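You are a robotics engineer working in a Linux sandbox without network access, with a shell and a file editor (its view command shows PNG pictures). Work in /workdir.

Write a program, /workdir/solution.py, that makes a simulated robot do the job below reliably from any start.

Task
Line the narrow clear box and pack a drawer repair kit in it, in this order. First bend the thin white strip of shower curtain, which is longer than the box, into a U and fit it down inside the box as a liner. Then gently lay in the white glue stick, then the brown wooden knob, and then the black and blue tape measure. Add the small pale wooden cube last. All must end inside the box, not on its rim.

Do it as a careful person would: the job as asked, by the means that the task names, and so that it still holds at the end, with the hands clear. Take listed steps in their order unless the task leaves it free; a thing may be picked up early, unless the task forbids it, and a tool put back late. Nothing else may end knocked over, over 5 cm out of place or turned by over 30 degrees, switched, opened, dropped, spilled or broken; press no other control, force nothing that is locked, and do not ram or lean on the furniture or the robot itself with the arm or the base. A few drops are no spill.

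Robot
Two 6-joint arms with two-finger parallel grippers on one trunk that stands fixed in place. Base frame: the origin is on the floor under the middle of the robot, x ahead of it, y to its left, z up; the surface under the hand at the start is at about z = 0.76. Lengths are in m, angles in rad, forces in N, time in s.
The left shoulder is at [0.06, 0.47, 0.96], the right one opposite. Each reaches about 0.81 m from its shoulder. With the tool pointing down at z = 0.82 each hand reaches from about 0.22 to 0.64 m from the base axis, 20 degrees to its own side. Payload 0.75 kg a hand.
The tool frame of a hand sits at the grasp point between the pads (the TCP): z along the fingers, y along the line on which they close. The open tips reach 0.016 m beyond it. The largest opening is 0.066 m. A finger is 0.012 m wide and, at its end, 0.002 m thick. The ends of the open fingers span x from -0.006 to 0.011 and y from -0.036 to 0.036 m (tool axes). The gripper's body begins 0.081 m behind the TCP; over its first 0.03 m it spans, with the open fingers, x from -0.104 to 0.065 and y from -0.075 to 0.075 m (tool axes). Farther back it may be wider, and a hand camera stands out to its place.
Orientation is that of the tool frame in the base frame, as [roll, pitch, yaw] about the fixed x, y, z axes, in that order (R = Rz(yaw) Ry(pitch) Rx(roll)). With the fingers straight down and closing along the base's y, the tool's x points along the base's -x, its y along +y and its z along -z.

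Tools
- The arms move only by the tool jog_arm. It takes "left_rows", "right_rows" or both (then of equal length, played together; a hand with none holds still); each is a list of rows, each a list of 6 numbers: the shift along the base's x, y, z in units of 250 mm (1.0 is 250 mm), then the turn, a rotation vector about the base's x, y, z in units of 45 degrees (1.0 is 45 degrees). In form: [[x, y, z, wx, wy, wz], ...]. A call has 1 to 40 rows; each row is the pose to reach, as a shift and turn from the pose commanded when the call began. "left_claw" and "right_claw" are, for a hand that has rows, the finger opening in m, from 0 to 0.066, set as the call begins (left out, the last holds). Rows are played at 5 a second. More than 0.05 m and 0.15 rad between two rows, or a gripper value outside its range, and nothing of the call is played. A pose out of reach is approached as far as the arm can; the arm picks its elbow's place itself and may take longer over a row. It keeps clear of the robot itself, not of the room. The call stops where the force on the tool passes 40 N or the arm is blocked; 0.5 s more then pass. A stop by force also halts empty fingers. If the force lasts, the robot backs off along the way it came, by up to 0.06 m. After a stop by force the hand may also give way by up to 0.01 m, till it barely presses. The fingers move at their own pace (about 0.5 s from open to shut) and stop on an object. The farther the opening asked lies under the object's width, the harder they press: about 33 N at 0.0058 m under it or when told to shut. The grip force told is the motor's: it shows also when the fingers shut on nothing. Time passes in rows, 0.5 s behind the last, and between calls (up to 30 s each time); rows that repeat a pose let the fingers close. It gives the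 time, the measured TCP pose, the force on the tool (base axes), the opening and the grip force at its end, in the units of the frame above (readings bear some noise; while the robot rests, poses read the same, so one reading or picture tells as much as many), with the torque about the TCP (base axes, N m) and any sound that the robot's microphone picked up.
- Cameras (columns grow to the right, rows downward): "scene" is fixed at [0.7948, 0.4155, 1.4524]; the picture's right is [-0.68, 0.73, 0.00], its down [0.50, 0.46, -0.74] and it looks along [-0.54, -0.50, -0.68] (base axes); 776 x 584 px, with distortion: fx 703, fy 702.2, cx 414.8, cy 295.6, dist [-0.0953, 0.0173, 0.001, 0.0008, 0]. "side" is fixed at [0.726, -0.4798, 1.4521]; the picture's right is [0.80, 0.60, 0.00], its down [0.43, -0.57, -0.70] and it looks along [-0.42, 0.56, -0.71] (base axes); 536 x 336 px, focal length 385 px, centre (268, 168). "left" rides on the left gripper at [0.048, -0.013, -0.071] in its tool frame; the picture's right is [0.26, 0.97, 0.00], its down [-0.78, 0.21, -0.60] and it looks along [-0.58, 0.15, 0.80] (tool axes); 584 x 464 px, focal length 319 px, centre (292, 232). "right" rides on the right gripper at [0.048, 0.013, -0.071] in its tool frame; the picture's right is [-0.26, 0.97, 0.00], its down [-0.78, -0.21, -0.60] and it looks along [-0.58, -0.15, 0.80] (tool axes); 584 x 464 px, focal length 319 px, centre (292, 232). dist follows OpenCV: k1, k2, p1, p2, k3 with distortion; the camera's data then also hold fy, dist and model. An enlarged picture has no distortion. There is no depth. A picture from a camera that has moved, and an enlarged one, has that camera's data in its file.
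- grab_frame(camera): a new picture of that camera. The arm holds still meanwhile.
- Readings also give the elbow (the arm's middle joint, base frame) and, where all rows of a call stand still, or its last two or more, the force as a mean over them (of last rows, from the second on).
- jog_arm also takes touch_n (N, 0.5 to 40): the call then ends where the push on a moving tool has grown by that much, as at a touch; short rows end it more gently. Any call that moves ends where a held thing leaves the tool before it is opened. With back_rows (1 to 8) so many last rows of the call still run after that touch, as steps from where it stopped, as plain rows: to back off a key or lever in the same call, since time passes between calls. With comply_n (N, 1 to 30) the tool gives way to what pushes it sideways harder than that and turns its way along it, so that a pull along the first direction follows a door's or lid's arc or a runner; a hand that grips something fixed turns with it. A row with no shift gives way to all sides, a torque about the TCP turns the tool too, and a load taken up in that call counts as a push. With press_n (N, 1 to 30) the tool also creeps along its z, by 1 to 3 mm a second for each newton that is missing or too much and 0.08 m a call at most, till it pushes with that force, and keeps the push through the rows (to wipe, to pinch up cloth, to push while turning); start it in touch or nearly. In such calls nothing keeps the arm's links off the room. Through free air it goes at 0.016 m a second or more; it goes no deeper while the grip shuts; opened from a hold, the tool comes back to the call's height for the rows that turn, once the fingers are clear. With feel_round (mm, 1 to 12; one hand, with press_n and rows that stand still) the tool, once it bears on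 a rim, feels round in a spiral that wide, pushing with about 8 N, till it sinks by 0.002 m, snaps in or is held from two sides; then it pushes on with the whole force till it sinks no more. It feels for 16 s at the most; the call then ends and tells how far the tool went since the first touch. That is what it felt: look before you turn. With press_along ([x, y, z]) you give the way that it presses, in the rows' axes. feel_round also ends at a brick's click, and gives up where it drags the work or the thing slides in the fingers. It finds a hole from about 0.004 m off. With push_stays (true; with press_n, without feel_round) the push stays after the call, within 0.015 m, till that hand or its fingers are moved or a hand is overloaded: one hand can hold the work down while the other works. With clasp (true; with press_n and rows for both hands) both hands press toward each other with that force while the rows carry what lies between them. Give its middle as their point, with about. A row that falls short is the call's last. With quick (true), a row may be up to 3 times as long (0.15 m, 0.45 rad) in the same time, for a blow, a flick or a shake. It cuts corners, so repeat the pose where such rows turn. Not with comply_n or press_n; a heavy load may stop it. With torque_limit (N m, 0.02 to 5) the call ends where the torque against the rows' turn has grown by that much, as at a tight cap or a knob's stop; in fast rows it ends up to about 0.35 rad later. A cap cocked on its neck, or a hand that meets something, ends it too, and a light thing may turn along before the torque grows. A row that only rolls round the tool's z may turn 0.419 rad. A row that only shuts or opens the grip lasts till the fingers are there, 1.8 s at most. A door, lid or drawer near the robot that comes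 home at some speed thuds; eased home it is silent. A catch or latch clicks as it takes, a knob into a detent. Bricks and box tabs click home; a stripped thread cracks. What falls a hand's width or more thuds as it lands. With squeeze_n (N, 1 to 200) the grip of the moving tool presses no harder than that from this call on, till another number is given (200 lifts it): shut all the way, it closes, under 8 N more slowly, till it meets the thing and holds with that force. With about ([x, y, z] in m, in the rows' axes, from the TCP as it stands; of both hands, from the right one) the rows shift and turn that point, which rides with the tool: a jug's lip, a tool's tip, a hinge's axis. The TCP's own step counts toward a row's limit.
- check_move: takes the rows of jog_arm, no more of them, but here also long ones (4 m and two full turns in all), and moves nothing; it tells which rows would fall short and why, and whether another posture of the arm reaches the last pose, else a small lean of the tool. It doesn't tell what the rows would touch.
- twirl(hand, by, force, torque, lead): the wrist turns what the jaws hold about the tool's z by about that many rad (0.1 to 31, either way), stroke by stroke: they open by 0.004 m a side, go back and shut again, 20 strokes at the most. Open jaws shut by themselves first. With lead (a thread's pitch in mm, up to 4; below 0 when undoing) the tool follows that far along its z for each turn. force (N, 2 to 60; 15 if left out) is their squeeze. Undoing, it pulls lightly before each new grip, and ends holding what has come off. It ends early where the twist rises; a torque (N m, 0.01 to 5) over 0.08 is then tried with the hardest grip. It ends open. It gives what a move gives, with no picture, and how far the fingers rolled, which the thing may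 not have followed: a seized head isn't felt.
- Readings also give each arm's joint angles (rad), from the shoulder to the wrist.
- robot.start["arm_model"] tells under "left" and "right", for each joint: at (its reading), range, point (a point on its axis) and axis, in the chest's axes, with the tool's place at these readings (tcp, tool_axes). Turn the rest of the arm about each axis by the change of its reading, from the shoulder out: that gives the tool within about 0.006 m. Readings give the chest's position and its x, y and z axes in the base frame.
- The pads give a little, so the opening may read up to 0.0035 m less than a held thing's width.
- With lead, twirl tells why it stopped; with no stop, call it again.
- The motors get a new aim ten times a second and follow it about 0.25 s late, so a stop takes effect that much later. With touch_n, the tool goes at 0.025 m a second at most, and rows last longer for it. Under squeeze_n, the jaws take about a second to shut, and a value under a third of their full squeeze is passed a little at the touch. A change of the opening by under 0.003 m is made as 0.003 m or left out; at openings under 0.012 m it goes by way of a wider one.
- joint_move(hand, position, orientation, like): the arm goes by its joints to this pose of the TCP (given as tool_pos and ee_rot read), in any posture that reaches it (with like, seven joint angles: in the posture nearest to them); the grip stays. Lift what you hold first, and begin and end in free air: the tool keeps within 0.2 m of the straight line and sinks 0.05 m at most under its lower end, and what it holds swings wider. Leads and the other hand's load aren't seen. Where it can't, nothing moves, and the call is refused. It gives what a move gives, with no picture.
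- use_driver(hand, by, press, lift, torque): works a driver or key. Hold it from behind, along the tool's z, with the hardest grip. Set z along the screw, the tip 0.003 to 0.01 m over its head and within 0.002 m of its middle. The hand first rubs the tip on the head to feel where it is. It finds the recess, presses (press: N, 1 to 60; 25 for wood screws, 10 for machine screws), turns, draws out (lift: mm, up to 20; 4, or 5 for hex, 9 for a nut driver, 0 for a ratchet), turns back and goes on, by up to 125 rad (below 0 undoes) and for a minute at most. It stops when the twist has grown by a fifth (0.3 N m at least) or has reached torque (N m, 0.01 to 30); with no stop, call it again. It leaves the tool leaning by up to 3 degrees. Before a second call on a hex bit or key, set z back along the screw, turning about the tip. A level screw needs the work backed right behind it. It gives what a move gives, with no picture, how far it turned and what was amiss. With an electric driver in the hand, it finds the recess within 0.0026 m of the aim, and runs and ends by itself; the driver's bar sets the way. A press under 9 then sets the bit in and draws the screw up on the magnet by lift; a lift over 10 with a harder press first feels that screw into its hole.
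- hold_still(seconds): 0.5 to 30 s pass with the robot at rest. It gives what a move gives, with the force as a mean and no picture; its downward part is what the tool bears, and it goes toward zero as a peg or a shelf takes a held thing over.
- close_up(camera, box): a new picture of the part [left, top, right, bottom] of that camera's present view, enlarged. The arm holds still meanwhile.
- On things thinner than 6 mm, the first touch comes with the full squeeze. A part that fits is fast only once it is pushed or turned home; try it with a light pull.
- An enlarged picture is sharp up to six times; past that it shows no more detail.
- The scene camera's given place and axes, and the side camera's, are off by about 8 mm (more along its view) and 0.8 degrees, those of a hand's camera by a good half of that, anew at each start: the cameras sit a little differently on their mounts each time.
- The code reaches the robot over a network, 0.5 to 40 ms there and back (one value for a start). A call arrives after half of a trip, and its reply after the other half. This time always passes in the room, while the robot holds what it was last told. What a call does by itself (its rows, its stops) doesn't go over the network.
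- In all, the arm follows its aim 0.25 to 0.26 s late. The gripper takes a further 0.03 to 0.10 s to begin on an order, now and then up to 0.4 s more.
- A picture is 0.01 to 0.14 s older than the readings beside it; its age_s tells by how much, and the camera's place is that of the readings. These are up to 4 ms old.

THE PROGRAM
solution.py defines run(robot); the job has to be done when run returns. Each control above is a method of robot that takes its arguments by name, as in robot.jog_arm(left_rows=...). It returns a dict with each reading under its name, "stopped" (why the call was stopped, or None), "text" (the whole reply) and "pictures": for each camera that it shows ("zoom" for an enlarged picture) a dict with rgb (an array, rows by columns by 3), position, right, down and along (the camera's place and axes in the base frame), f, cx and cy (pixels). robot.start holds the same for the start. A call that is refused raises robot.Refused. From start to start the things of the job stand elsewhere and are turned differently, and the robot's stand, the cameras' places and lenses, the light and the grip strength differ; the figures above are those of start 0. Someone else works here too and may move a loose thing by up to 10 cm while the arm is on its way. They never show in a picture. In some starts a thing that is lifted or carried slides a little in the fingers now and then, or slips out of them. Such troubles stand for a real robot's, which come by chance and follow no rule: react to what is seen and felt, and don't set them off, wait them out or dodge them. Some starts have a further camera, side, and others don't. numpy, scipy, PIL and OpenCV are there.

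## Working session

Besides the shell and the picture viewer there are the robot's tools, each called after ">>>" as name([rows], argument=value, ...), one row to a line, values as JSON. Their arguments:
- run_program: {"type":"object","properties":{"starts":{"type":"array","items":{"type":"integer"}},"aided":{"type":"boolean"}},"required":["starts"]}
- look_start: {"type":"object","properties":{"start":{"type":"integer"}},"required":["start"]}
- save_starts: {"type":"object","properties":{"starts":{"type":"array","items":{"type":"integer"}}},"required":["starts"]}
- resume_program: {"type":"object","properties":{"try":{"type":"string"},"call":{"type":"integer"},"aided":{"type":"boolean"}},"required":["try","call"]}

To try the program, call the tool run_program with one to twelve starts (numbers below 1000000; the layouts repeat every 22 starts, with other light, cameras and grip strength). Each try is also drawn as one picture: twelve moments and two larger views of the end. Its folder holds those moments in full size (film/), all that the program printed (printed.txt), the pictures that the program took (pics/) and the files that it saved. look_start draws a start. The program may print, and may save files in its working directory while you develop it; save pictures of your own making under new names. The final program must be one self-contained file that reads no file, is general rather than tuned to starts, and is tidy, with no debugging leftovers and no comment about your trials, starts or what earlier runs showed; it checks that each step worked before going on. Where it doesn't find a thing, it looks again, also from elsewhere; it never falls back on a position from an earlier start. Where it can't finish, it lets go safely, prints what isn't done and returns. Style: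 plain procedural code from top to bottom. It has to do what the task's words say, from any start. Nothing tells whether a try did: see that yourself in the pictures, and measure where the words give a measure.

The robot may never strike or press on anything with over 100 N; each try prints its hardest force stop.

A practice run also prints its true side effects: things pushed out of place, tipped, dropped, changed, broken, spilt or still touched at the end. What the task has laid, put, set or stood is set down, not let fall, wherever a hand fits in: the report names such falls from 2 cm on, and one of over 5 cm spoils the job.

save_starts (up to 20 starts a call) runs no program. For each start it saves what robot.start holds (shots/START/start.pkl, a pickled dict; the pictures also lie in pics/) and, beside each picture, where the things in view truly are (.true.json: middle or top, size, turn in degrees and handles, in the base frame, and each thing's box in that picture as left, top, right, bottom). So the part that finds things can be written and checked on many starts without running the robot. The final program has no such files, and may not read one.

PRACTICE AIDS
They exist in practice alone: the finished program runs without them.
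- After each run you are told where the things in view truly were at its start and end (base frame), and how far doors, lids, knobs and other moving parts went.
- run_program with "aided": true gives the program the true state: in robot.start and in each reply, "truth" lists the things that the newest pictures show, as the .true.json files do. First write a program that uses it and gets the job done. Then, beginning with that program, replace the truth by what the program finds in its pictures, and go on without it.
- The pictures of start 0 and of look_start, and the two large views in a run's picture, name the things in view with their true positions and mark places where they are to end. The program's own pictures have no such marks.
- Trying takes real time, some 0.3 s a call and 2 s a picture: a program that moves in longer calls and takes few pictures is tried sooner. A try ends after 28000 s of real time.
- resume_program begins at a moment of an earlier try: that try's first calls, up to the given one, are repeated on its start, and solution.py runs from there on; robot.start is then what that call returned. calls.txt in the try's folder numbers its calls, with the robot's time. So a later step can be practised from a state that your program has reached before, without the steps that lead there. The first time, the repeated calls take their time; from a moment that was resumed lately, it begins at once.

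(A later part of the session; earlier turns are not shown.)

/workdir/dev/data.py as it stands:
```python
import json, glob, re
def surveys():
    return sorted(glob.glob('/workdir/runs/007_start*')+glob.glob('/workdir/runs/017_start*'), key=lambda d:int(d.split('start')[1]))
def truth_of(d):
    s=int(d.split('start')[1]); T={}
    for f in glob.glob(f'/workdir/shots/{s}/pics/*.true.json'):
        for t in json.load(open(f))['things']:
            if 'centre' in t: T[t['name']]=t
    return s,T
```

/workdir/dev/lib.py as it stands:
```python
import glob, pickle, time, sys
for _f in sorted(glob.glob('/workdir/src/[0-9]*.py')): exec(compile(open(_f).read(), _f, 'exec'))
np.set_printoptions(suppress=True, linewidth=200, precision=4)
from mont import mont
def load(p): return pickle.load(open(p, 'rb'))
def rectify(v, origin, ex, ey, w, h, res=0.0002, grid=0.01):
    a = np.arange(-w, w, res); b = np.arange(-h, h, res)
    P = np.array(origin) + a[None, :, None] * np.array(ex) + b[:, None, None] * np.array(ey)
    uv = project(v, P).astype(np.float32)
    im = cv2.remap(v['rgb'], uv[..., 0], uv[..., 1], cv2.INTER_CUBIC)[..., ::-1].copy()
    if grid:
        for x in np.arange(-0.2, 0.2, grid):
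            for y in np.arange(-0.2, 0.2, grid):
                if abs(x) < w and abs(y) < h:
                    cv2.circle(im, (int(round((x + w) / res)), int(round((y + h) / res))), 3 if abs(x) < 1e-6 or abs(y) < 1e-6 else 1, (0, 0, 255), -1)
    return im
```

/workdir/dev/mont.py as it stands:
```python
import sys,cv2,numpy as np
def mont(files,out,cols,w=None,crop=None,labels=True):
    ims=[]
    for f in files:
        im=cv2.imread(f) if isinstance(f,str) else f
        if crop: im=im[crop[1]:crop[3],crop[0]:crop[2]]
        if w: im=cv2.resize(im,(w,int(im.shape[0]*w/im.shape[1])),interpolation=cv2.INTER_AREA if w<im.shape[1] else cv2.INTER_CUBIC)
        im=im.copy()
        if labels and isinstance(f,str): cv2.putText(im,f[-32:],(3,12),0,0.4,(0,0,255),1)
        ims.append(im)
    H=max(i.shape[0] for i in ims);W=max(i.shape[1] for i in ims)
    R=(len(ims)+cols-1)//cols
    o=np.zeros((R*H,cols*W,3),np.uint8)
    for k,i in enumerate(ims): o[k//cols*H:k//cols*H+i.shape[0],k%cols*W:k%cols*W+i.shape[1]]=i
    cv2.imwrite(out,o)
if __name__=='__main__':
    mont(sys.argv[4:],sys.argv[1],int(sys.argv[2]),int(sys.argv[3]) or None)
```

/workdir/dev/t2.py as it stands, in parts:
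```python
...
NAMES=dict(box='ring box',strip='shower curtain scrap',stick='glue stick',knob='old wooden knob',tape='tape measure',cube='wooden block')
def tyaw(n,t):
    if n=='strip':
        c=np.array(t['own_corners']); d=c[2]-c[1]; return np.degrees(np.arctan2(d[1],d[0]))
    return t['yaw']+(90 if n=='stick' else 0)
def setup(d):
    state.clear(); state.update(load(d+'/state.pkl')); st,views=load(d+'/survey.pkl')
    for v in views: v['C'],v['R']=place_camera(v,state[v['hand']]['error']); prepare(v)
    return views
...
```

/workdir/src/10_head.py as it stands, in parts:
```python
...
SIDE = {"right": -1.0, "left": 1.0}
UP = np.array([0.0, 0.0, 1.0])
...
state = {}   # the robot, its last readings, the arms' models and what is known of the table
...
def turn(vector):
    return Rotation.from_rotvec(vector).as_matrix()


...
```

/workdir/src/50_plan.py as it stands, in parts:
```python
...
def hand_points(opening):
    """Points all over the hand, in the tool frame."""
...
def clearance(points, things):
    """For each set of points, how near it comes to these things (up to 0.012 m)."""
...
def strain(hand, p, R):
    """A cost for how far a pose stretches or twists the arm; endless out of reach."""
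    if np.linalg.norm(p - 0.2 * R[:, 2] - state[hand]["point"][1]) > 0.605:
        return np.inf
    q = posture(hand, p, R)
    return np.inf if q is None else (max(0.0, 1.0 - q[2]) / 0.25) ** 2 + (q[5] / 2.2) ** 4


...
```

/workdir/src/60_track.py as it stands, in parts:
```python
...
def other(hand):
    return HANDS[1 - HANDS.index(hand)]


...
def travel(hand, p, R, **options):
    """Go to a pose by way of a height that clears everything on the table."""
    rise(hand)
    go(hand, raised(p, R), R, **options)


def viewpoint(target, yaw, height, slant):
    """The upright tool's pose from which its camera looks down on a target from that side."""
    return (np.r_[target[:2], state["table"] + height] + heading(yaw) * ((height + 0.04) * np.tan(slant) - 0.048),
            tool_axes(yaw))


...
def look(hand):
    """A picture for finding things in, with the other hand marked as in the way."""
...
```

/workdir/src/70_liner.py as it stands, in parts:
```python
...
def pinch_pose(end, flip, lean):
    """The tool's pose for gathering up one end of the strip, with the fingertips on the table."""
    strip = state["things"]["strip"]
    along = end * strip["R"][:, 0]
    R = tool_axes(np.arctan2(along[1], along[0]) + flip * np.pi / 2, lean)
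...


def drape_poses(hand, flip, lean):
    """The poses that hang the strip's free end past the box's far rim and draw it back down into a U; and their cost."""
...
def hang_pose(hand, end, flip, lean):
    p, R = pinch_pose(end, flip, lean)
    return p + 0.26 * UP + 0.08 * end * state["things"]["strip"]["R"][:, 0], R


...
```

```bash
cd /workdir; cat src/70_liner.py src/80_pack.py dev/dbg.py dev/mk.sh dev/vv.py
```

```text
# ---------------------------------------------------------------- the liner

PINCH = 0.02    # opening from which the strip is gathered up
DRAPE = [   # the fingertips' way along the box, their height over the table, and how far the hand tilts back
    (0.09, 0.26, 1.05), (0.09, 0.21, 1.05), (0.05, 0.17, 0.87), (0.02, 0.13, 0.61), (-0.01, 0.09, 0.44),
    (-0.04, 0.068, 0.26), (-0.058, 0.049, 0.09)]


def at_tips(tips, R):
    return tips - R @ TIP, R


def pinch_pose(end, flip, lean):
    """The tool's pose for gathering up one end of the strip, with the fingertips on the table."""
    strip = state["things"]["strip"]
    along = end * strip["R"][:, 0]
    R = tool_axes(np.arctan2(along[1], along[0]) + flip * np.pi / 2, lean)
    return at_tips(strip["p"] - along * (0.092 - PINCH / 2) + 0.005 * abs(np.sin(lean)) * UP, R)


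def drape_poses(hand, flip, lean):
    """The poses that hang the strip's free end past the box's far rim and draw it back down into a U; and their cost."""
    box = state["things"]["box"]
    away = -SIDE[hand] * np.sign(box["R"][1, 0]) * box["R"][:, 0]
    R = tool_axes(np.arctan2(away[1], away[0]) + flip * np.pi / 2, lean)
    poses, total = [], 0.0
    for along, height, tilt in DRAPE:
        options = [(at_tips(box["p"] + along * away + height * UP, turn(np.cross(away, UP) * (tilt + more)) @ R), more)
                   for more in (0.0, 0.15, 0.3, 0.45)]
        costs = [strain(hand, *pose) + (more / 0.2) ** 2 for pose, more in options]
        poses.append(options[np.argmin(costs)][0])
        total += min(costs) / 3
        if total == np.inf:
            break
    return poses, total


def hang_pose(hand, end, flip, lean):
    p, R = pinch_pose(end, flip, lean)
    return p + 0.26 * UP + 0.08 * end * state["things"]["strip"]["R"][:, 0], R


def plan_liner():
    """The hand, the strip's end, the side of the hand's camera and the lean with which the lining goes best."""
    best, plan, shell = np.inf, None, hand_points(PINCH)
    for hand, end, flip, lean in itertools.product(HANDS, (1, -1), (1, -1), (0.35, 0.2, 0.5, 0.65, -0.2, -0.35)):
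        p, R = pinch_pose(end, flip, lean)
        room = clearance(p + shell @ R.T, state["things"])
        cost = ((lean - 0.35) / 0.2) ** 2 + (max(0.0, 0.008 - room) / 0.002) ** 2 + strain(hand, p, R)
        cost += 30 * (p[0] > state["things"]["strip"]["p"][0])      # the near end lies flat and gathers best
        if cost < best and room > 0:
            cost += strain(hand, *hang_pose(hand, end, flip, lean)) / 3 + drape_poses(hand, flip, lean)[1]
            if cost < best:
                best, plan = cost, (hand, end, flip, lean)
    if plan is None:
        raise Trouble("no arm reaches both the strip and the box")
    return plan


def pinch_strip(hand, end, flip, lean):
    """Gather up the strip's end and lift it till it hangs."""
    stand_by(other(hand), state["things"]["strip"]["p"])
    travel(hand, *pinch_pose(end, flip, lean), claw=PINCH)
    for height in (0.09, 0.03):
        p, R = pinch_pose(end, flip, lean)
        go(hand, p + height * UP, R, within=0.003)
        if not still_there("strip", [look(hand)]):
            raise Trouble("the strip is not where it was")
    p, R = pinch_pose(end, flip, lean)
    go(hand, p + 0.015 * UP, R, within=0.0015, step=0.015)
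    go(hand, p - 0.007 * UP, R, step=0.005, pressing=True)
    grip(hand, 0.0, rows=6)
    state["held"] = dict(name="strip", hand=hand, width=0.0016)
    top = hang_pose(hand, end, flip, lean)[0]
    go(hand, p + 0.25 * (top - p), R, step=0.015)
    go(hand, top, R, step=0.02)


def drape(hand, flip, lean):
    """Lower the hanging strip into the box. False if the box was not where it had been seen."""
    for k in range(len(DRAPE)):
        poses, cost = drape_poses(hand, flip, lean)
        if cost == np.inf:
            raise Trouble("the box is out of the %s arm's reach" % hand)
        go(hand, *poses[k], step=0.02 if k == 0 else 0.009, within=0.003 if k in (0, 4, 6) else None)
        if k in (0, 4, 5) and not still_there("box", [look(other(hand))]):
            return False
    return True


def line_box():
    for _ in range(4):
        hand, end, flip, lean = plan_liner()
        try:
            pinch_strip(hand, end, flip, lean)
            break
        except Trouble:
            state["held"] = None
            grip(hand, PINCH)
            search("strip")
    else:
        raise Trouble("the strip could not be taken")
    stand_by(other(hand), state["things"]["box"]["p"])
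    for _ in range(3):
        if drape(hand, flip, lean):
            break
        find_box_again(hand)
    else:
        raise Trouble("the box does not stay in its place")
    state["held"] = None
    grip(hand, 0.012, rows=4)
    del state["things"]["strip"]
    at, axes = tool_pose(hand)
    go(hand, at + 0.04 * UP, axes, step=0.008)
    inspect(hand)


# ---------------------------------------------------------------- packing

def take(name, plan):
    """Grip a thing and lift it."""
    hand, hold, things = plan["hand"], plan["hold"], state["things"]
    stand_by(other(hand), things[name]["p"])
    note(name, plan["take"])
    p, R = grip_pose(hold, things[name])
    travel(hand, p, R, claw=plan["take"]["opening"])
    hover = (things[name]["p"] + SHAPES[name] @ things[name]["R"].T)[:, 2].max() - (p + R @ TIP)[2] + 0.015
    for _ in range(2):
        if not still_there(name, [look(hand)]):
            raise Trouble("the %s is not where it was" % name)
        p, R = grip_pose(hold, things[name])
        go(hand, p + hover * way_out(R), R, within=0.0015, step=0.02)
    go(hand, p + 0.006 * way_out(R), R, within=0.0015, step=0.008)
    go(hand, p, R, step=0.006)
    grip(hand, 0.0, rows=5)
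    if abs(gap(hand) - hold["width"]) > 0.005:
        grip(hand, plan["take"]["opening"])
        raise Trouble("the fingers did not shut on the %s" % name)
    state["held"] = dict(hold, name=name, hand=hand, width=gap(hand), home=things[name])
    if name in state["packed"]:
        state["packed"].remove(name)
    rise(hand)


def in_fingers():
    """The pose of the held thing."""
    held = state["held"]
    p, R = tool_pose(held["hand"])
    return dict(p=p - R @ held["R"].T @ held["p"], R=R @ held["R"].T)


def check_hold(views):
    """Where the pictures show that the thing has slid in the fingers, go by its new place in them."""
    held, thing = state["held"], in_fingers()
    p, R = tool_pose(held["hand"])
    ways = np.array([np.r_[R[:, 0], 0, 0, 0], np.r_[R[:, 2], 0, 0, 0], np.r_[0, 0, 0, R[:, 1]]])
    stays, slid = (fit(held["name"], views, thing["p"], thing["R"], span, ways) for span in (0.001, 0.012))
    if shows(held["name"], slid) and slid["clear"] > stays["clear"] + 0.08:
        held.update(p=(p - slid["p"]) @ slid["R"], R=slid["R"].T @ R)


def lower(goal):
    """Set the held thing down in this pose, let go and draw back."""
    held = state["held"]
    hand, (p, R) = held["hand"], grip_pose(held, goal)
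    for height in (0.04, 0.018, 0.006):
        go(hand, p + height * way_out(R), R, within=0.0015, step=0.01)
    go(hand, p, R, step=0.006)
    state["held"], state["things"][held["name"]] = None, dict(p=goal["p"], R=goal["R"])
    grip(hand, min(gap(hand) + RELEASE, OPEN), rows=4)
    go(hand, p + 0.07 * way_out(R), R, step=0.012)


def put(name):
    """Bring the held thing over its place in the box, see that the box is there, and lower it."""
    held, things = state["held"], state["things"]
    hand = held["hand"]

    def plan():
        goal = best_grip(hand, name, held, box_goals(name, things, state["layout"]), held["width"] + RELEASE, things)
        if goal["cost"] == np.inf:
            raise Trouble("the %s arm can't bring the %s to its place" % (hand, name))
        return goal

    stand_by(other(hand), things["box"]["p"])
    for _ in range(3):
        p, R = grip_pose(held, plan())
        travel(hand, p + 0.07 * way_out(R), R)
        go(hand, p + 0.07 * way_out(R), R, within=0.003, step=0.012)
        views = [look(other(hand)), look(hand)]
        things[name] = in_fingers()
        if still_there("box", views):
            check_hold(views)
            goal = plan()
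            p, R = grip_pose(held, goal)
            go(hand, p + 0.07 * way_out(R), R, within=0.002, step=0.012)
            return lower(goal)
        find_box_again(hand)
    raise Trouble("the box does not stay in its place")


def pack(name):
    things = state["things"]
    for _ in range(4):
        try:
            plan = plan_move(name, things, box_goals(name, things, state["layout"]))
            if plan["cost"] == np.inf:
                raise Trouble("no arm can bring the %s into the box" % name)
            take(name, plan)
            put(name)
            state["packed"].append(name)
            views = inspect(plan["hand"])
            found = fit(name, views, things[name]["p"], things[name]["R"])
            if shows(name, found):
                note(name, found)
            return
        except Trouble as trouble:
            log("TROUBLE", trouble)
            if state["held"]:
                things[name] = in_fingers()
                if holding():
                    travel(state["held"]["hand"], *grip_pose(state["held"], state["held"]["home"]))
                    lower(state["held"]["home"])
                state["held"] = None
            for hand in HANDS:
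                rise(hand)
            search(name)
    raise Trouble("the %s could not be packed" % name)


def run(robot):
    state.update(robot=robot, reply=robot.start, things={}, packed=[], held=None)
    for hand in HANDS:
        state[hand] = make_arm(robot.start, hand)
    views = survey()
    if not calibrate(views):
        raise Trouble("the arms could not be calibrated")
    views = [prepare(view) for view in views]
    for name in SHAPES:
        found = find(name, views)
        if found:
            note(name, found)
    for name in SHAPES:
        if name not in state["things"]:
            search(name)
    line_box()
    state["layout"] = min(itertools.product((1, -1), repeat=2), key=packing_cost)
    for name in TURNS:
        pack(name)
    for hand in HANDS:
        stand_by(hand, state["things"]["box"]["p"])


import pickle, time, os, traceback
np.set_printoptions(suppress=True, linewidth=200, precision=4)
LOG = open("log.txt", "w")
TRUE = dict(box="ring box", strip="shower curtain scrap", stick="glue stick", knob="old wooden knob", tape="tape measure", cube="wooden block")
def log(*a):
    print(*a, file=LOG); LOG.flush()
def dump(name, o):
    pickle.dump(o, open(name, "wb"))
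def snap():
    return {k: v for k, v in state.items() if k not in ("robot", "reply")}
class Spy:
    def __init__(s, r): s.r, s.n, s.start, s.truth = r, 0, r.start, None
    def __getattr__(s, k):
        if k == "Refused": return s.r.Refused
        def f(**a):
            s.n += 1; r = getattr(s.r, k)(**a)
            if "truth" in r and k == "grab_frame": s.truth = {t["name"]: t for t in r["truth"] if "centre" in t}
            if r.get("stopped"): log("STOP call", s.n, r["stopped"], "|", " ".join(l for l in r["text"].split("\n") if not l.startswith(("left_", "right_", "chest", "time_s"))))
            elif "sound" in r["text"] or "microphone" in r["text"] or "heard" in r["text"]: log("SOUND call", s.n, " ".join(l for l in r["text"].split("\n") if not l.startswith(("left_", "right_", "chest", "time_s"))))
            return r
        return f
def wrap(name, show):
    g = globals()[name]
    def f(*a, **k):
        r = g(*a, **k); show(r, *a, **k); return r
    globals()[name] = f
def yaw_of(R): return np.degrees(np.arctan2(R[1, 0], R[0, 0]))
def _move(s, hand, p, R, *a, **k):
    if "table" not in state: return
    at, ax = tool_pose(hand)
    log("  move", hand[0], (p + R @ TIP - state["table"] * UP).round(3), "err", ((at - p) * 1e3).round(1), "%.1f" % np.degrees(np.linalg.norm(turn_of(ax @ R.T))), "F", np.round(state["reply"][hand + "_contact_force"]), "gap", gap(hand), "#%d" % state["robot"].n, s or "")
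wrap("move", _move)
wrap("grip", lambda r, hand, o, **k: log("  grip", hand[0], "%.4f" % o, "gap", gap(hand), "#%d" % state["robot"].n))
COUNT = [0]; CUR = [None]
def _look(v, hand):
    COUNT[0] += 1; v["id"] = COUNT[0]; T = state["robot"].truth
    dump("v%03d.pkl" % COUNT[0], dict({k: x for k, x in v.items() if k not in ("colour", "free", "glare")}, free=np.packbits(v["free"] > 0), truth=T, things={k: dict(x) for k, x in state["things"].items()}, held=state["held"] and dict(state["held"]), cur=CUR[0], tools={h: tool_pose(h) + (gap(h),) for h in HANDS}, call=state["robot"].n))
    o = ""
    if T:
        for n in ["box", state["held"] and state["held"]["name"], CUR[0]][:2 if state["held"] else 3]:
            t = T.get(TRUE.get(n))
            if t and n != "strip": o += " %s %s y%s t%s" % (n, t["centre"], t["yaw"], t["tilt"])
            elif t: o += " strip %s top %s" % (t["centre"], t["top_z"])
    log("  look", COUNT[0], hand[0], o)
wrap("look", _look)
_fit = fit
def fit(name, views, p, R, *a, **k):
    f = _fit(name, views, p, R, *a, **k)
    if not QUIET[0]: log("  fit", name, [v.get("id") for v in views][:6], f["p"].round(4), "y%.1f" % yaw_of(f["R"]), "moved", ((f["p"] - p) * 1e3).round(1), "clear %.2f seen %.2f" % (f["clear"], f["seen"]))
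    return f
QUIET = [False]
_find = find
def find(name, views, *a):
    QUIET[0] = True; f = _find(name, views, *a); QUIET[0] = False
    log("find", name, len(views), f and (f["p"].round(4), round(yaw_of(f["R"]), 1), round(f["clear"], 2), round(f["seen"], 1)))
    return f
def announce(name, before=lambda *a: ""):
    g = globals()[name]
    def f(*a, **k):
        log(name.upper(), before(*a), "#%d" % state["robot"].n)
        r = g(*a, **k)
        if isinstance(r, (bool, np.bool_, tuple, str)): log(name.upper(), "->", r)
        return r
    globals()[name] = f
for _n in ("plan_liner", "pinch_strip", "drape", "find_box_again", "inspect"): announce(_n)
announce("search", lambda n, *a: n); announce("put", lambda *a: a[:3]); announce("lower", lambda g: "room %.4f" % g.get("room", 1))
announce("take", lambda n, p: (n, p["hand"], "lean %.2f" % np.arccos(-p["hold"]["R"][2, 2]), "cost %.1f room %.4f %.4f" % (p["cost"], p["take"]["room"], p["put"]["room"]), state["layout"]))
def _pack(n):
    dump("state_%s.pkl" % n, snap()); CUR[0] = n; return n
announce("pack", _pack); announce("line_box", lambda: _pack("strip"))
_ch = check_hold
def check_hold(views):
    h = state["held"]; p0, R0 = h["p"].copy(), h["R"].copy(); _ch(views)
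    if np.abs(h["p"] - p0).max() > 0: log("SLID", h["name"], ((p0 - h["p"]) * 1e3).round(1), np.degrees(turn_of(h["R"] @ R0.T)).round(0))
def _cal(ok, views): dump("survey.pkl", (None, views)); dump("state.pkl", snap())
wrap("calibrate", _cal)
_run = run
def run(robot):
    try: _run(Spy(robot))
    except Exception: log(traceback.format_exc()); print(traceback.format_exc()[-100:])
    log("END", state["reply"]["time_s"])
#!/bin/bash
cd /workdir; cat src/[0-9]*.py dev/dbg.py "$@" > solution.py; python3 -m py_compile solution.py
from lib import *
def getv(d,k):
    v=load('%s/v%03d.pkl'%(d,k)); free=np.unpackbits(v['free'])[:464*584].reshape(464,584).astype(np.float32)
    if 'table' not in state or state.get('dir')!=d: state.update(load(d+'/state.pkl')); state['dir']=d
    state['things']=v['things']; prepare(v); v['free']=free; return v
def show(v,names=(),stretch=False,things=None):
    im=v['rgb'][...,::-1].copy()
    if stretch: im=cv2.cvtColor((128+stretch*cue(v,'strip')).clip(0,255).astype(np.uint8),cv2.COLOR_GRAY2BGR)
    for n in names:
        t=(things or v['things'])[n]
        for q in project(v,silhouette(v,t['p']+SHAPES[n]@t['R'].T,40)[0]): cv2.circle(im,tuple(np.round(q).clip(-999,9999).astype(int).tolist()),1,(0,0,255),-1)
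    return im
if __name__=='__main__':
    ims=[]
    for a in sys.argv[4:]:
        d,k=a.split(':'); v=getv('/workdir/runs/'+d,int(k)); ims.append(show(v,[n for n in sys.argv[2].split(',') if n],int(sys.argv[3])))
    mont(ims,'/tmp/m.png',int(sys.argv[1]),500 if int(sys.argv[1])<4 else 390)
```

```bash
cd /workdir; ls runs/024_start12; head -70 runs/024_start12/log.txt | cut -c1-190; cat dev/t9.py dev/t7.py dev/t2.py dev/lib.py
```

```text
calls.txt
film
film.png
log.txt
pics
printed.txt
solution.py
state.pkl
state_strip.pkl
survey.pkl
v001.pkl
v002.pkl
v003.pkl
v004.pkl
v005.pkl
v006.pkl
v007.pkl
v008.pkl
v009.pkl
v010.pkl
v011.pkl
v012.pkl
v013.pkl
v014.pkl
v015.pkl
v016.pkl
v017.pkl
v018.pkl
v019.pkl
v020.pkl
v021.pkl
v022.pkl
v023.pkl
v024.pkl
v025.pkl
v026.pkl
v027.pkl
v028.pkl
v029.pkl
v030.pkl
v031.pkl
find box 24 (array([0.4603, 0.0203, 0.7616]), np.float64(100.2), np.float64(0.94), np.float64(11.2))
find strip 24 (array([ 0.4188, -0.15  ,  0.7616]), np.float64(5.0), np.float64(0.74), np.float64(8.3))
find stick 24 (array([0.3262, 0.0513, 0.7706]), np.float64(90.2), np.float64(0.8), np.float64(9.0))
find knob 24 (array([0.3273, 0.2247, 0.7616]), np.float64(57.3), np.float64(0.89), np.float64(7.4))
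find tape 24 (array([0.409 , 0.2445, 0.7616]), np.float64(69.5), np.float64(0.75), np.float64(10.9))
find cube 24 (array([ 0.4495, -0.2295,  0.7616]), np.float64(138.0), np.float64(0.83), np.float64(11.2))
LINE_BOX strip #73
PLAN_LINER  #73
PLAN_LINER -> ('right', 1, 1, 0.2)
PINCH_STRIP  #73
  move l [0.42  0.293 0.254] err [-0.1  0.  -5.8] 1.5 F [-14.   8.  -5.] gap 0.0661 #74 
  move r [ 0.337 -0.157  0.13 ] err [-4.4 -3.  -6.2] 2.9 F [-10. -14.  -2.] gap 0.0205 #75 
  move r [ 0.337 -0.157  0.091] err [0.4 0.5 1. ] 0.3 F [2. 4. 6.] gap 0.0205 #76 
  look 1 r  box [0.463, 0.02, 0.79] y100.0 t0 strip [0.42, -0.15, 0.761] top 0.764
  fit strip [1] [ 0.4176 -0.1518  0.7616] y4.4 moved [-1.2 -1.8  0. ] clear 0.79 seen 0.47
  move r [ 0.336 -0.158  0.031] err [-0.4 -0.8  2.1] 0.2 F [3. 3. 4.] gap 0.0205 #79 
  look 2 r  box [0.463, 0.02, 0.79] y100.0 t0 strip [0.42, -0.15, 0.761] top 0.764
  fit strip [2] [ 0.4188 -0.1506  0.7616] y5.2 moved [1.2 1.2 0. ] clear 0.80 seen 0.35
  move r [ 0.337 -0.158  0.016] err [0.5 0.5 1. ] 0.4 F [-4. -6.  4.] gap 0.0205 #82 
  move r [ 0.337 -0.158 -0.006] err [0.5 0.3 8.2] 0.8 F [-6. -7. 19.] gap 0.0198 #83 
  grip r 0.0000 gap 0.0011 #84
  move r [ 0.357 -0.156  0.066] err [-1.   0.6 -1.3] 0.1 F [-2. -2. -8.] gap 0.0011 #85 
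  grip r 0.0200 gap 0.0201 #86
SEARCH strip #86
  move l [0.293 0.361 0.284] err [-1.   1.   6.5] 1.1 F [13. -6.  4.] gap 0.0661 #87 
  move r [ 0.357 -0.155  0.13 ] err [ 0.3 -0.7 -1. ] 0.6 F [-3. -1. -9.] gap 0.0201 #88 
  move r [ 0.509 -0.2    0.184] err [ 1.   1.4 -2.4] 4.1 F [-24. -13.  -6.] gap 0.0661 #90 
  look 3 r  box [0.463, 0.02, 0.79] y100.0 t0 strip [0.404, -0.153, 0.762] top 0.78
  move r [ 0.456 -0.246  0.184] err [2.1 0.2 8.1] 1.4 F [18. 11.  3.] gap 0.0661 #93 
  look 4 r  box [0.463, 0.02, 0.79] y100.0 t0 strip [0.404, -0.153, 0.762] top 0.78
  move r [ 0.386 -0.247  0.184] err [ 0.6 -0.8  2.3] 1.2 F [14.  7.  3.] gap 0.0661 #96 
  look 5 r  box [0.463, 0.02, 0.79] y100.0 t0 strip [0.404, -0.153, 0.762] top 0.78
  move r [ 0.331 -0.203  0.184] err [-0.8  0.3  2. ] 1.0 F [14. 10.  1.] gap 0.0661 #99 
  look 6 r  box [0.463, 0.02, 0.79] y100.0 t0 strip [0.404, -0.153, 0.762] top 0.78
find strip 4 (array([ 0.402 , -0.1534,  0.7616]), np.float64(8.4), np.float64(0.66), np.float64(3.4))
PLAN_LINER  #101
PLAN_LINER -> ('right', 1, 1, 0.35)
PINCH_STRIP  #101
  move l [0.42  0.293 0.254] err [ 1.6 -1.1 -6.1] 1.5 F [-13.   7.  -5.] gap 0.0661 #102 
  move r [ 0.321 -0.165  0.13 ] err [-0.2 -2.3 -4.8] 2.3 F [ -9. -14.  -2.] gap 0.0198 #103 
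  move r [ 0.321 -0.165  0.092] err [-0.5  0.2  1.4] 0.3 F [2. 4. 6.] gap 0.0198 #104 
  look 7 r  box [0.463, 0.02, 0.79] y100.0 t0 strip [0.404, -0.153, 0.762] top 0.78
  fit strip [7] [ 0.4074 -0.1534  0.7616] y8.2 moved [5.4 0.  0. ] clear 0.48 seen 0.41
  grip r 0.0200 gap 0.0198 #107
SEARCH strip #107
  move l [0.293 0.361 0.284] err [0.  0.2 5.6] 1.5 F [13. -7.  4.] gap 0.0661 #108 
  move r [ 0.32  -0.166  0.13 ] err [1.  1.8 0.4] 0.5 F [-1. -0. -9.] gap 0.0198 #109 
  move r [ 0.492 -0.202  0.184] err [ 1.2  1.2 -2.9] 4.1 F [-22. -12.  -6.] gap 0.0661 #111 
  look 8 r  box [0.463, 0.02, 0.79] y100.0 t0 strip [0.404, -0.153, 0.762] top 0.78
  move r [ 0.439 -0.249  0.184] err [2.5 1.  7.6] 1.4 F [17. 10.  3.] gap 0.0661 #114 
  look 9 r  box [0.463, 0.02, 0.79] y100.0 t0 strip [0.404, -0.153, 0.762] top 0.78
  move r [ 0.369 -0.25   0.184] err [1.1 0.6 3.5] 1.3 F [14.  9.  2.] gap 0.0661 #117 
  look 10 r  box [0.463, 0.02, 0.79] y100.0 t0 strip [0.404, -0.153, 0.762] top 0.78
  move r [ 0.314 -0.206  0.184] err [-0.3 -1.   1.1] 1.0 F [12. 11.  2.] gap 0.0661 #120 
  look 11 r  box [0.463, 0.02, 0.79] y100.0 t0 strip [0.404, -0.153, 0.762] top 0.78
find strip 4 (array([ 0.4013, -0.1534,  0.7616]), np.float64(8.8), np.float64(0.64), np.float64(3.6))
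PLAN_LINER  #122
PLAN_LINER -> ('right', 1, 1, 0.35)
PINCH_STRIP  #122
  move l [0.42  0.293 0.254] err [ 0.9  0.2 -7.2] 1.6 F [-13.   8.  -5.] gap 0.0661 #123 
  move r [ 0.32  -0.166  0.13 ] err [-0.3 -1.2 -4.4] 2.4 F [ -9. -15.  -2.] gap 0.0194 #124 
  move r [ 0.32  -0.166  0.092] err [-0.3  0.1  0.9] 0.3 F [2. 4. 5.] gap 0.0194 #125 
  look 12 r  box [0.463, 0.02, 0.79] y100.0 t0 strip [0.404, -0.153, 0.762] top 0.78
  fit strip [12] [ 0.4081 -0.1534  0.7616] y7.7 moved [6.8 0.  0. ] clear 0.50 seen 0.40
  move r [ 0.327 -0.164  0.032] err [-0.9 -1.5  1.4] 0.3 F [2. 5. 5.] gap 0.0194 #128 
  look 13 r  box [0.463, 0.02, 0.79] y100.0 t0 strip [0.404, -0.153, 0.762] top 0.78
  fit strip [13] [ 0.4082 -0.1534  0.7616] y7.6 moved [0.1 0.  0. ] clear 0.40 seen 0.38
  move r [ 0.327 -0.164  0.017] err [-0.2 -0.2  0.9] 0.1 F [ -9. -11.   4.] gap 0.0194 #131 
  move r [ 0.327 -0.164 -0.005] err [1.9 1.2 8.3] 0.5 F [ -9. -10.  18.] gap 0.0198 #132 
  grip r 0.0000 gap 0.0019 #133
from lib import *
for d in sorted(glob.glob('/workdir/runs/'+sys.argv[1])):
    print(d[-11:])
    for f in sorted(glob.glob(d+'/v*.pkl')):
        v=load(f); T=v['truth']
        if v['cur']=='strip' and (v['held'] or 'strip' not in v['things']) and 'ring box' in T and 'shower curtain scrap' in T and (v['held'] or v['hand']=='left'):
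            b=T['ring box']; B=turn(np.radians(b['yaw']%180)*UP); c=(np.array(T['shower curtain scrap']['own_corners'])-[*b['centre'][:2],0.76])@B*1e3
            p,R,g=v['tools']['right']; ob=v['things']['box']; tip=(p+R@TIP-ob['p'])@ob['R']*1e3*([1,1,1] if ob['R'][1,0]>0 else [-1,-1,1])
            if not v['held'] or abs(tip[1])<30: print('  ',f[-7:-4],'tip',tip.round(0).astype(int),'held end',c[:2].round(0).astype(int).tolist(),'free',c[2:].round(0).astype(int).tolist(),'top',T['shower curtain scrap']['top_z'])
from t2 import *
views=setup('/workdir/runs/007_start0')
for s in range(int(sys.argv[1]),22,2):
    _,T=truth_of('start%d'%s); th={}
    for n in NAMES:
        t=T[NAMES[n]]; y=tyaw(n,t)
        if n=='box': y=y%180
        th[n]=dict(p=np.r_[t['centre'][:2],state['table']+(0.009 if n=='stick' else 0)],R=turn(np.radians(y)*UP))
    state['things']=th; state['packed']=[]; t0=time.time()
    C={l:packing_cost(l) for l in itertools.product((1,-1),(1,-1))}; l=min(C,key=C.get)
    o='%2d %s %s'%(s,np.round(list(C.values()),0),plan_liner()[1:]); things=dict(th)
    for n in TURNS:
        p=plan_move(n,things,box_goals(n,things,l))
        if p['cost']<1e9:
            R=p['put']['R']; o+=' |%s c%.0f l%.2f rm %.0f %.0f'%(p['hand'][0],p['cost'],p['hold']['R'][0,2]*-1,p['take']['room']*1e3,p['put']['room']*1e3)
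        else: o+=' |NONE'
        box=things['box']; things[n]=dict(p=box["p"] + box["R"] @ spot(n, things, l), R=box["R"])
    print(o,flush=True)
import sys; sys.path.insert(0,'/workdir/dev')
from lib import *
from data import *
NAMES=dict(box='ring box',strip='shower curtain scrap',stick='glue stick',knob='old wooden knob',tape='tape measure',cube='wooden block')
def tyaw(n,t):
    if n=='strip':
        c=np.array(t['own_corners']); d=c[2]-c[1]; return np.degrees(np.arctan2(d[1],d[0]))
    return t['yaw']+(90 if n=='stick' else 0)
def setup(d):
    state.clear(); state.update(load(d+'/state.pkl')); st,views=load(d+'/survey.pkl')
    for v in views: v['C'],v['R']=place_camera(v,state[v['hand']]['error']); prepare(v)
    return views
if __name__=='__main__':
  for d in surveys():
    views=setup(d); s,T=truth_of(d); print('start',s)
    for n in sys.argv[1:] or NAMES:
        t0=time.time(); t=T[NAMES[n]]
        c=candidates(n,views,(0.2,-0.55),(0.56,0.45),state['table']+(0.009 if n=='stick' else 0))
        t1=time.time()
        F=[fit(n,views,p,R) for p,R in c]
        f=F[0]; per=90 if n=='cube' else 180
        dy=(np.degrees(np.arctan2(f['R'][1,0],f['R'][0,0]))-tyaw(n,t)+per/2)%per-per/2
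        print('  %-5s'%n,'err',((f['p']-t['centre'])[:2]*1e3).round(1),'yaw %.1f'%dy,'coarse',((c[0][0]-f['p'])[:2]*1e3).round(0),' '.join('%.2f/%.1f'%(g['clear'],g['seen']) for g in F),'t %.1f %.1f'%(t1-t0,time.time()-t1))
import glob, pickle, time, sys
for _f in sorted(glob.glob('/workdir/src/[0-9]*.py')): exec(compile(open(_f).read(), _f, 'exec'))
np.set_printoptions(suppress=True, linewidth=200, precision=4)
from mont import mont
def load(p): return pickle.load(open(p, 'rb'))
def rectify(v, origin, ex, ey, w, h, res=0.0002, grid=0.01):
    a = np.arange(-w, w, res); b = np.arange(-h, h, res)
    P = np.array(origin) + a[None, :, None] * np.array(ex) + b[:, None, None] * np.array(ey)
    uv = project(v, P).astype(np.float32)
    im = cv2.remap(v['rgb'], uv[..., 0], uv[..., 1], cv2.INTER_CUBIC)[..., ::-1].copy()
    if grid:
        for x in np.arange(-0.2, 0.2, grid):
            for y in np.arange(-0.2, 0.2, grid):
                if abs(x) < w and abs(y) < h:
                    cv2.circle(im, (int(round((x + w) / res)), int(round((y + h) / res))), 3 if abs(x) < 1e-6 or abs(y) < 1e-6 else 1, (0, 0, 255), -1)
    return im
```

```bash
cd /workdir; for s in 1 2 4 8 12 16; do echo == $s; grep -A14 "^DRAPE  " runs/024_start$s/log.txt | head -16 | grep -E "look|fit" | cut -c1-150; grep "PLAN_LINER ->" runs/024_start$s/log.txt | tail -1; done
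```

```text
== 1
  look 3 l  box [0.4, 0.0, 0.79] y-90.0 t0 strip [0.398, 0.1, 0.945] top 1.025
  fit box [3] [ 0.4007 -0.0043  0.76  ] y88.5 moved [-0.7  0.9  0. ] clear 0.61 seen 1.00
  look 4 l  box [0.4, 0.0, 0.79] y-90.0 t0 strip [0.397, 0.048, 0.816] top 0.859
  fit box [4] [ 0.4012 -0.0043  0.76  ] y88.6 moved [0.5 0.  0. ] clear 0.81 seen 0.90
  look 5 l  box [0.4, 0.0, 0.79] y-90.0 t0 strip [0.4, 0.029, 0.812] top 0.839
  fit box [5] [ 0.4016 -0.0034  0.76  ] y89.3 moved [0.4 0.9 0. ] clear 0.85 seen 0.90
PLAN_LINER -> ('right', 1, 1, 0.35)
== 2
  look 3 l  box [0.407, 0.002, 0.79] y-97.0 t0 strip [0.418, 0.097, 0.948] top 1.026
  fit box [3] [0.4026 0.0019 0.7572] y83.5 moved [-0.9 -1.   0. ] clear 0.66 seen 1.00
  look 4 l  box [0.407, 0.002, 0.79] y-97.0 t0 strip [0.411, 0.045, 0.816] top 0.858
  fit box [4] [0.403  0.0034 0.7572] y82.1 moved [0.4 1.5 0. ] clear 0.81 seen 0.90
  look 5 l  box [0.407, 0.002, 0.79] y-97.0 t0 strip [0.412, 0.027, 0.812] top 0.842
  fit box [5] [0.4035 0.0034 0.7572] y81.3 moved [0.4 0.  0. ] clear 0.83 seen 0.90
PLAN_LINER -> ('right', 1, 1, 0.35)
== 4
  look 3 l  box [0.45, -0.05, 0.79] y-90.0 t0 strip [0.456, 0.048, 0.95] top 1.022
  fit box [3] [ 0.4505 -0.0537  0.757 ] y89.9 moved [-1.  -0.9  0. ] clear 0.70 seen 1.00
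  look 4 l  box [0.45, -0.05, 0.79] y-90.0 t0 strip [0.46, -0.007, 0.817] top 0.853
  fit box [4] [ 0.4509 -0.0518  0.757 ] y89.6 moved [0.4 1.9 0. ] clear 0.83 seen 0.91
  look 5 l  box [0.45, -0.05, 0.79] y-90.0 t0 strip [0.456, -0.027, 0.811] top 0.832
  fit box [5] [ 0.4509 -0.0518  0.757 ] y89.6 moved [0. 0. 0.] clear 0.91 seen 0.90
PLAN_LINER -> ('right', 1, 1, 0.35)
== 8
  look 3 l  box [0.408, -0.045, 0.79] y100.0 t0 strip [0.401, 0.052, 0.954] top 1.026
  fit box [3] [ 0.406  -0.0527  0.7606] y100.1 moved [ 0.  -0.9  0. ] clear 0.60 seen 1.00
  look 4 l  box [0.408, -0.045, 0.79] y100.0 t0 strip [0.409, -0.002, 0.818] top 0.856
  fit box [4] [ 0.4062 -0.0487  0.7606] y99.4 moved [0.2 4.  0. ] clear 0.83 seen 0.91
  look 5 l  box [0.408, -0.045, 0.79] y100.0 t0 strip [0.41, -0.019, 0.812] top 0.836
  fit box [5] [ 0.4058 -0.0506  0.7606] y99.0 moved [-0.4 -1.9  0. ] clear 0.86 seen 0.90
PLAN_LINER -> ('right', 1, 1, 0.35)
== 12
  look 14 l  box [0.463, 0.02, 0.79] y100.0 t0 strip [0.451, 0.118, 0.955] top 1.03
  fit box [14] [0.4706 0.0249 0.7616] y106.0 moved [10.3  4.6  0. ] clear 0.54 seen 1.00
  look 15 l  box [0.463, 0.02, 0.79] y100.0 t0 strip [0.365, -0.051, 0.971] top 1.046
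  look 16 l  box [0.463, 0.02, 0.79] y100.0 t0 strip [0.365, -0.052, 0.971] top 1.046
  look 17 l  box [0.463, 0.02, 0.79] y100.0 t0 strip [0.365, -0.052, 0.971] top 1.046
PLAN_LINER -> ('right', 1, 1, 0.35)
== 16
  look 3 l  box [0.464, 0.084, 0.79] y84.0 t0 strip [0.482, 0.179, 0.95] top 1.022
  fit box [3] [0.4631 0.0822 0.7606] y83.1 moved [-3. -2.  0.] clear 0.75 seen 1.00
  look 4 l  box [0.464, 0.084, 0.79] y84.0 t0 strip [0.493, 0.114, 0.818] top 0.868
  fit box [4] [0.4652 0.0803 0.7606] y84.8 moved [ 2.1 -1.9  0. ] clear 0.70 seen 0.90
  look 5 l  box [0.464, 0.084, 0.79] y84.0 t0 strip [0.494, 0.093, 0.813] top 0.847
  fit box [5] [0.4647 0.0818 0.7606] y82.7 moved [-0.5  1.5  0. ] clear 0.76 seen 0.90
PLAN_LINER -> ('right', 1, 1, 0.35)
```

```bash
cd /workdir/dev; python3 vv.py 3 "" 0 024_start1:3 024_start2:3 024_start4:3 024_start8:3 024_start12:14 024_start16:3
```

```text
(no output)
```

View /tmp/m.png

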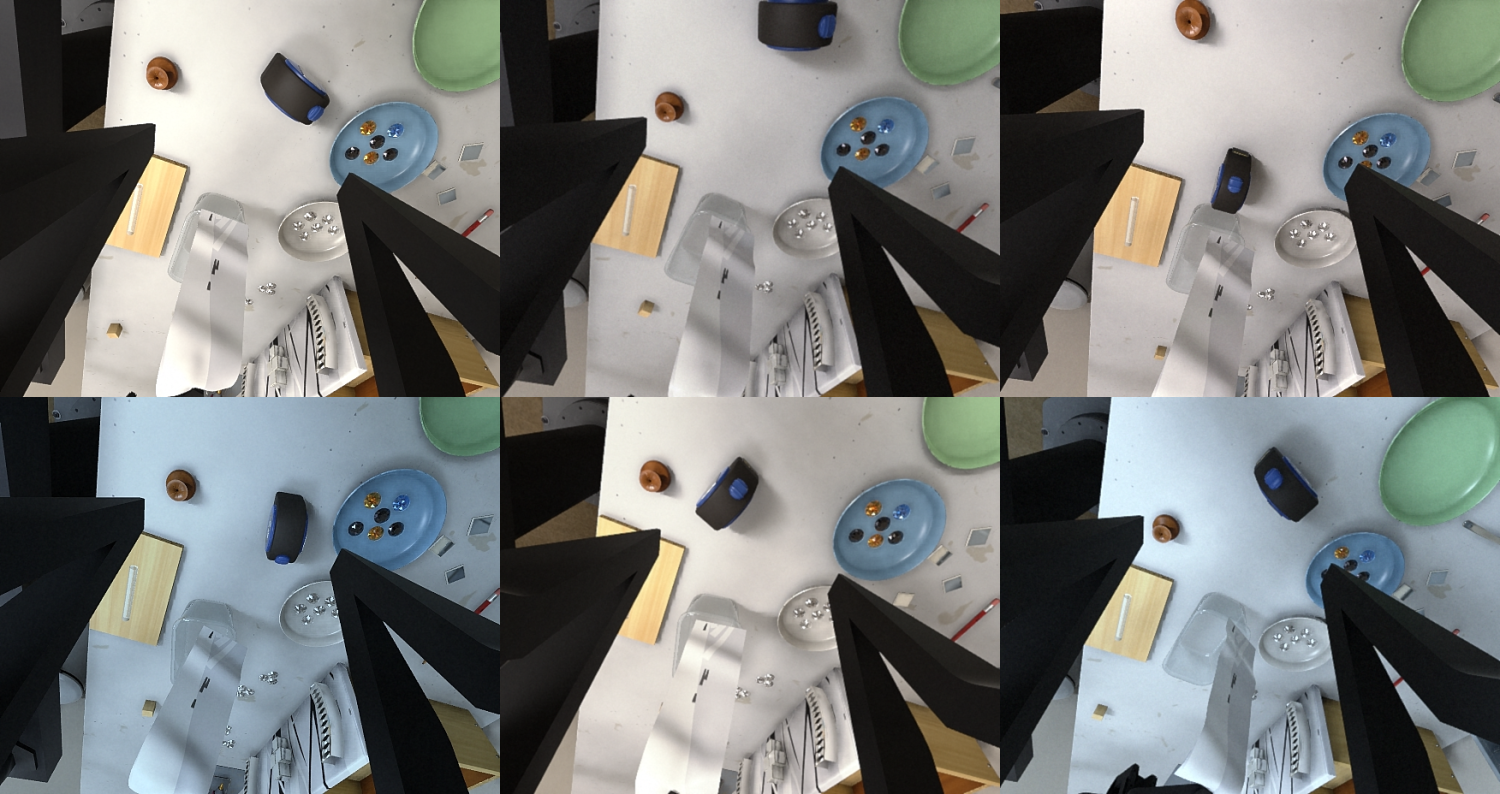

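```bash
cd /workdir/dev; cat > t10.py <<'E'
from t2 import *
views=setup('/workdir/runs/007_start0')
for s in range(22):
    _,T=truth_of('start%d'%s); th={}
    for n in NAMES:
        t=T[NAMES[n]]; y=tyaw(n,t)
        if n=='box': y=y%180
        th[n]=dict(p=np.r_[t['centre'][:2],state['table']+(0.009 if n=='stick' else 0)],R=turn(np.radians(y)*UP))
    state['things']=th; o='%2d box %s %.0f strip %s'%(s,th['box']['p'][:2],np.degrees(np.arctan2(*th['box']['R'][1::-1,0])),th['strip']['p'][:2])
    end=1 if th['strip']['R'][0,0]>0 else -1
    for flip in (1,-1):
      for lean in (0,0.1):
        p,R=pinch_pose(end,flip,lean)
        o+=' | rm %.0f %.1f %.1f %.1f'%(1e3*clearance(p+hand_points(PINCH)@R.T,th),strain('right',p,R),strain('right',*hang_pose('right',end,flip,lean)),drape_poses('right',flip,lean)[1])
    print(o)
E
OMP_NUM_THREADS=1 python3 t10.py
```

```text
 0 box [0.4 0. ] 90 strip [ 0.37 -0.2 ] | rm 12 1.3 1.0 0.0 | rm 12 1.6 1.1 0.0 | rm 12 0.0 0.0 inf | rm 12 0.0 0.0 inf
 1 box [0.4 0. ] 90 strip [ 0.37 -0.2 ] | rm 12 1.3 1.0 0.0 | rm 12 1.6 1.1 0.0 | rm 12 0.0 0.0 inf | rm 12 0.0 0.0 inf
 2 box [0.407 0.002] 83 strip [ 0.37 -0.2 ] | rm 12 1.3 1.0 0.0 | rm 12 1.6 1.1 0.0 | rm 12 0.0 0.0 4.3 | rm 12 0.0 0.0 4.6
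 3 box [0.404 0.019] 97 strip [ 0.37 -0.2 ] | rm 12 1.3 1.0 0.0 | rm 12 1.6 1.1 0.0 | rm 12 0.0 0.0 inf | rm 12 0.0 0.0 5.6
 4 box [ 0.45 -0.05] 90 strip [ 0.42 -0.25] | rm 12 0.9 0.8 0.0 | rm 12 1.2 0.8 0.0 | rm 12 0.0 0.1 inf | rm 12 0.1 0.1 inf
 5 box [ 0.412 -0.018] 98 strip [ 0.37 -0.2 ] | rm 12 1.3 1.0 0.0 | rm 12 1.6 1.1 0.0 | rm 12 0.0 0.0 inf | rm 12 0.0 0.0 inf
 6 box [0.4 0. ] 90 strip [ 0.37 -0.2 ] | rm 12 1.3 1.0 0.0 | rm 12 1.6 1.1 0.0 | rm 12 0.0 0.0 inf | rm 12 0.0 0.0 inf
 7 box [0.4 0. ] 90 strip [ 0.37 -0.2 ] | rm 12 1.3 1.0 0.0 | rm 12 1.6 1.1 0.0 | rm 12 0.0 0.0 inf | rm 12 0.0 0.0 inf
 8 box [ 0.408 -0.045] 100 strip [ 0.37 -0.2 ] | rm 12 1.3 1.0 0.0 | rm 12 1.6 1.1 0.0 | rm 12 0.0 0.0 inf | rm 12 0.0 0.0 inf
 9 box [0.4  0.05] 90 strip [ 0.37 -0.15] | rm 12 1.5 1.2 0.1 | rm 12 1.8 1.3 0.0 | rm 12 0.0 0.0 4.1 | rm 12 0.0 0.0 4.6
10 box [ 0.415 -0.02 ] 104 strip [ 0.37 -0.2 ] | rm 12 1.3 1.0 0.0 | rm 12 1.6 1.1 0.0 | rm 12 0.0 0.0 inf | rm 12 0.0 0.0 inf
11 box [0.416 0.009] 88 strip [ 0.37 -0.2 ] | rm 12 1.3 1.0 0.0 | rm 12 1.6 1.1 0.0 | rm 12 0.0 0.0 4.7 | rm 12 0.0 0.0 4.9
12 box [0.463 0.02 ] 100 strip [ 0.42 -0.15] | rm 12 1.3 1.1 2.2 | rm 12 1.5 1.1 0.6 | rm 12 0.0 0.0 7.6 | rm 12 0.0 0.0 inf
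13 box [0.4 0. ] 90 strip [ 0.37 -0.2 ] | rm 12 1.3 1.0 0.0 | rm 12 1.6 1.1 0.0 | rm 12 0.0 0.0 inf | rm 12 0.0 0.0 inf
14 box [0.414 0.043] 102 strip [ 0.37 -0.15] | rm 12 1.5 1.2 0.7 | rm 12 1.8 1.3 0.1 | rm 12 0.0 0.0 5.9 | rm 12 0.0 0.0 7.9
15 box [ 0.424 -0.034] 83 strip [ 0.37 -0.2 ] | rm 12 1.3 1.0 0.0 | rm 12 1.6 1.1 0.0 | rm 12 0.0 0.0 inf | rm 12 0.0 0.0 inf
16 box [0.464 0.084] 84 strip [ 0.42 -0.15] | rm 12 1.3 1.1 6.1 | rm 12 1.5 1.1 3.6 | rm 12 0.0 0.0 9.4 | rm 12 0.0 0.0 inf
17 box [0.4 0. ] 90 strip [ 0.37 -0.2 ] | rm 12 1.3 1.0 0.0 | rm 12 1.6 1.1 0.0 | rm 12 0.0 0.0 inf | rm 12 0.0 0.0 inf
18 box [0.403 0.059] 93 strip [ 0.37 -0.15] | rm 12 1.5 1.2 0.4 | rm 12 1.8 1.3 0.1 | rm 12 0.0 0.0 4.5 | rm 12 0.0 0.0 5.7
19 box [0.4 0. ] 90 strip [ 0.37 -0.2 ] | rm 12 1.3 1.0 0.0 | rm 12 1.6 1.1 0.0 | rm 12 0.0 0.0 inf | rm 12 0.0 0.0 inf
20 box [0.45 0.05] 90 strip [ 0.42 -0.15] | rm 12 1.3 1.1 1.8 | rm 12 1.5 1.1 0.7 | rm 12 0.0 0.0 5.9 | rm 12 0.0 0.0 8.3
21 box [ 0.424 -0.019] 97 strip [ 0.37 -0.2 ] | rm 12 1.3 1.0 0.0 | rm 12 1.6 1.1 0.0 | rm 12 0.0 0.0 inf | rm 12 0.0 0.0 inf
```

```bash
cd /workdir; python3 - <<'E'
import re
p='src/70_liner.py'; s=open(p).read()
s=s.replace("(0.35, 0.2, 0.5, 0.65, -0.2, -0.35))","(0.0, 0.1, -0.1, 0.2, -0.2, 0.35, -0.35))")
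s=s.replace("cost = ((lean - 0.35) / 0.2) ** 2 +","cost = (lean / 0.04) ** 2 +")
s=s.replace("width=0.0016)","width=0.001)")
s=s.replace("if k in (0, 4, 5) and not still_there","if k == 0:\n            look(other(hand))\n        if k in (4, 5) and not still_there")
open(p,'w').write(s)
E
cat > dev/e17.py <<'E'
def pack(name):
    pass
def packing_cost(l): return 0
_ins = inspect
def inspect(hand):
    views = _ins(hand)
    box = state["things"]["box"]
    for yaw in SIDE[hand] * np.array([0.6, 2.4]):
        p, R = viewpoint(box["p"], yaw, 0.15, 0.45)
        if strain(hand, p, R) < np.inf:
            travel(hand, p, R); look(hand)
    return views
E
dev/mk.sh dev/e17.py
```

```text
(no output)
```

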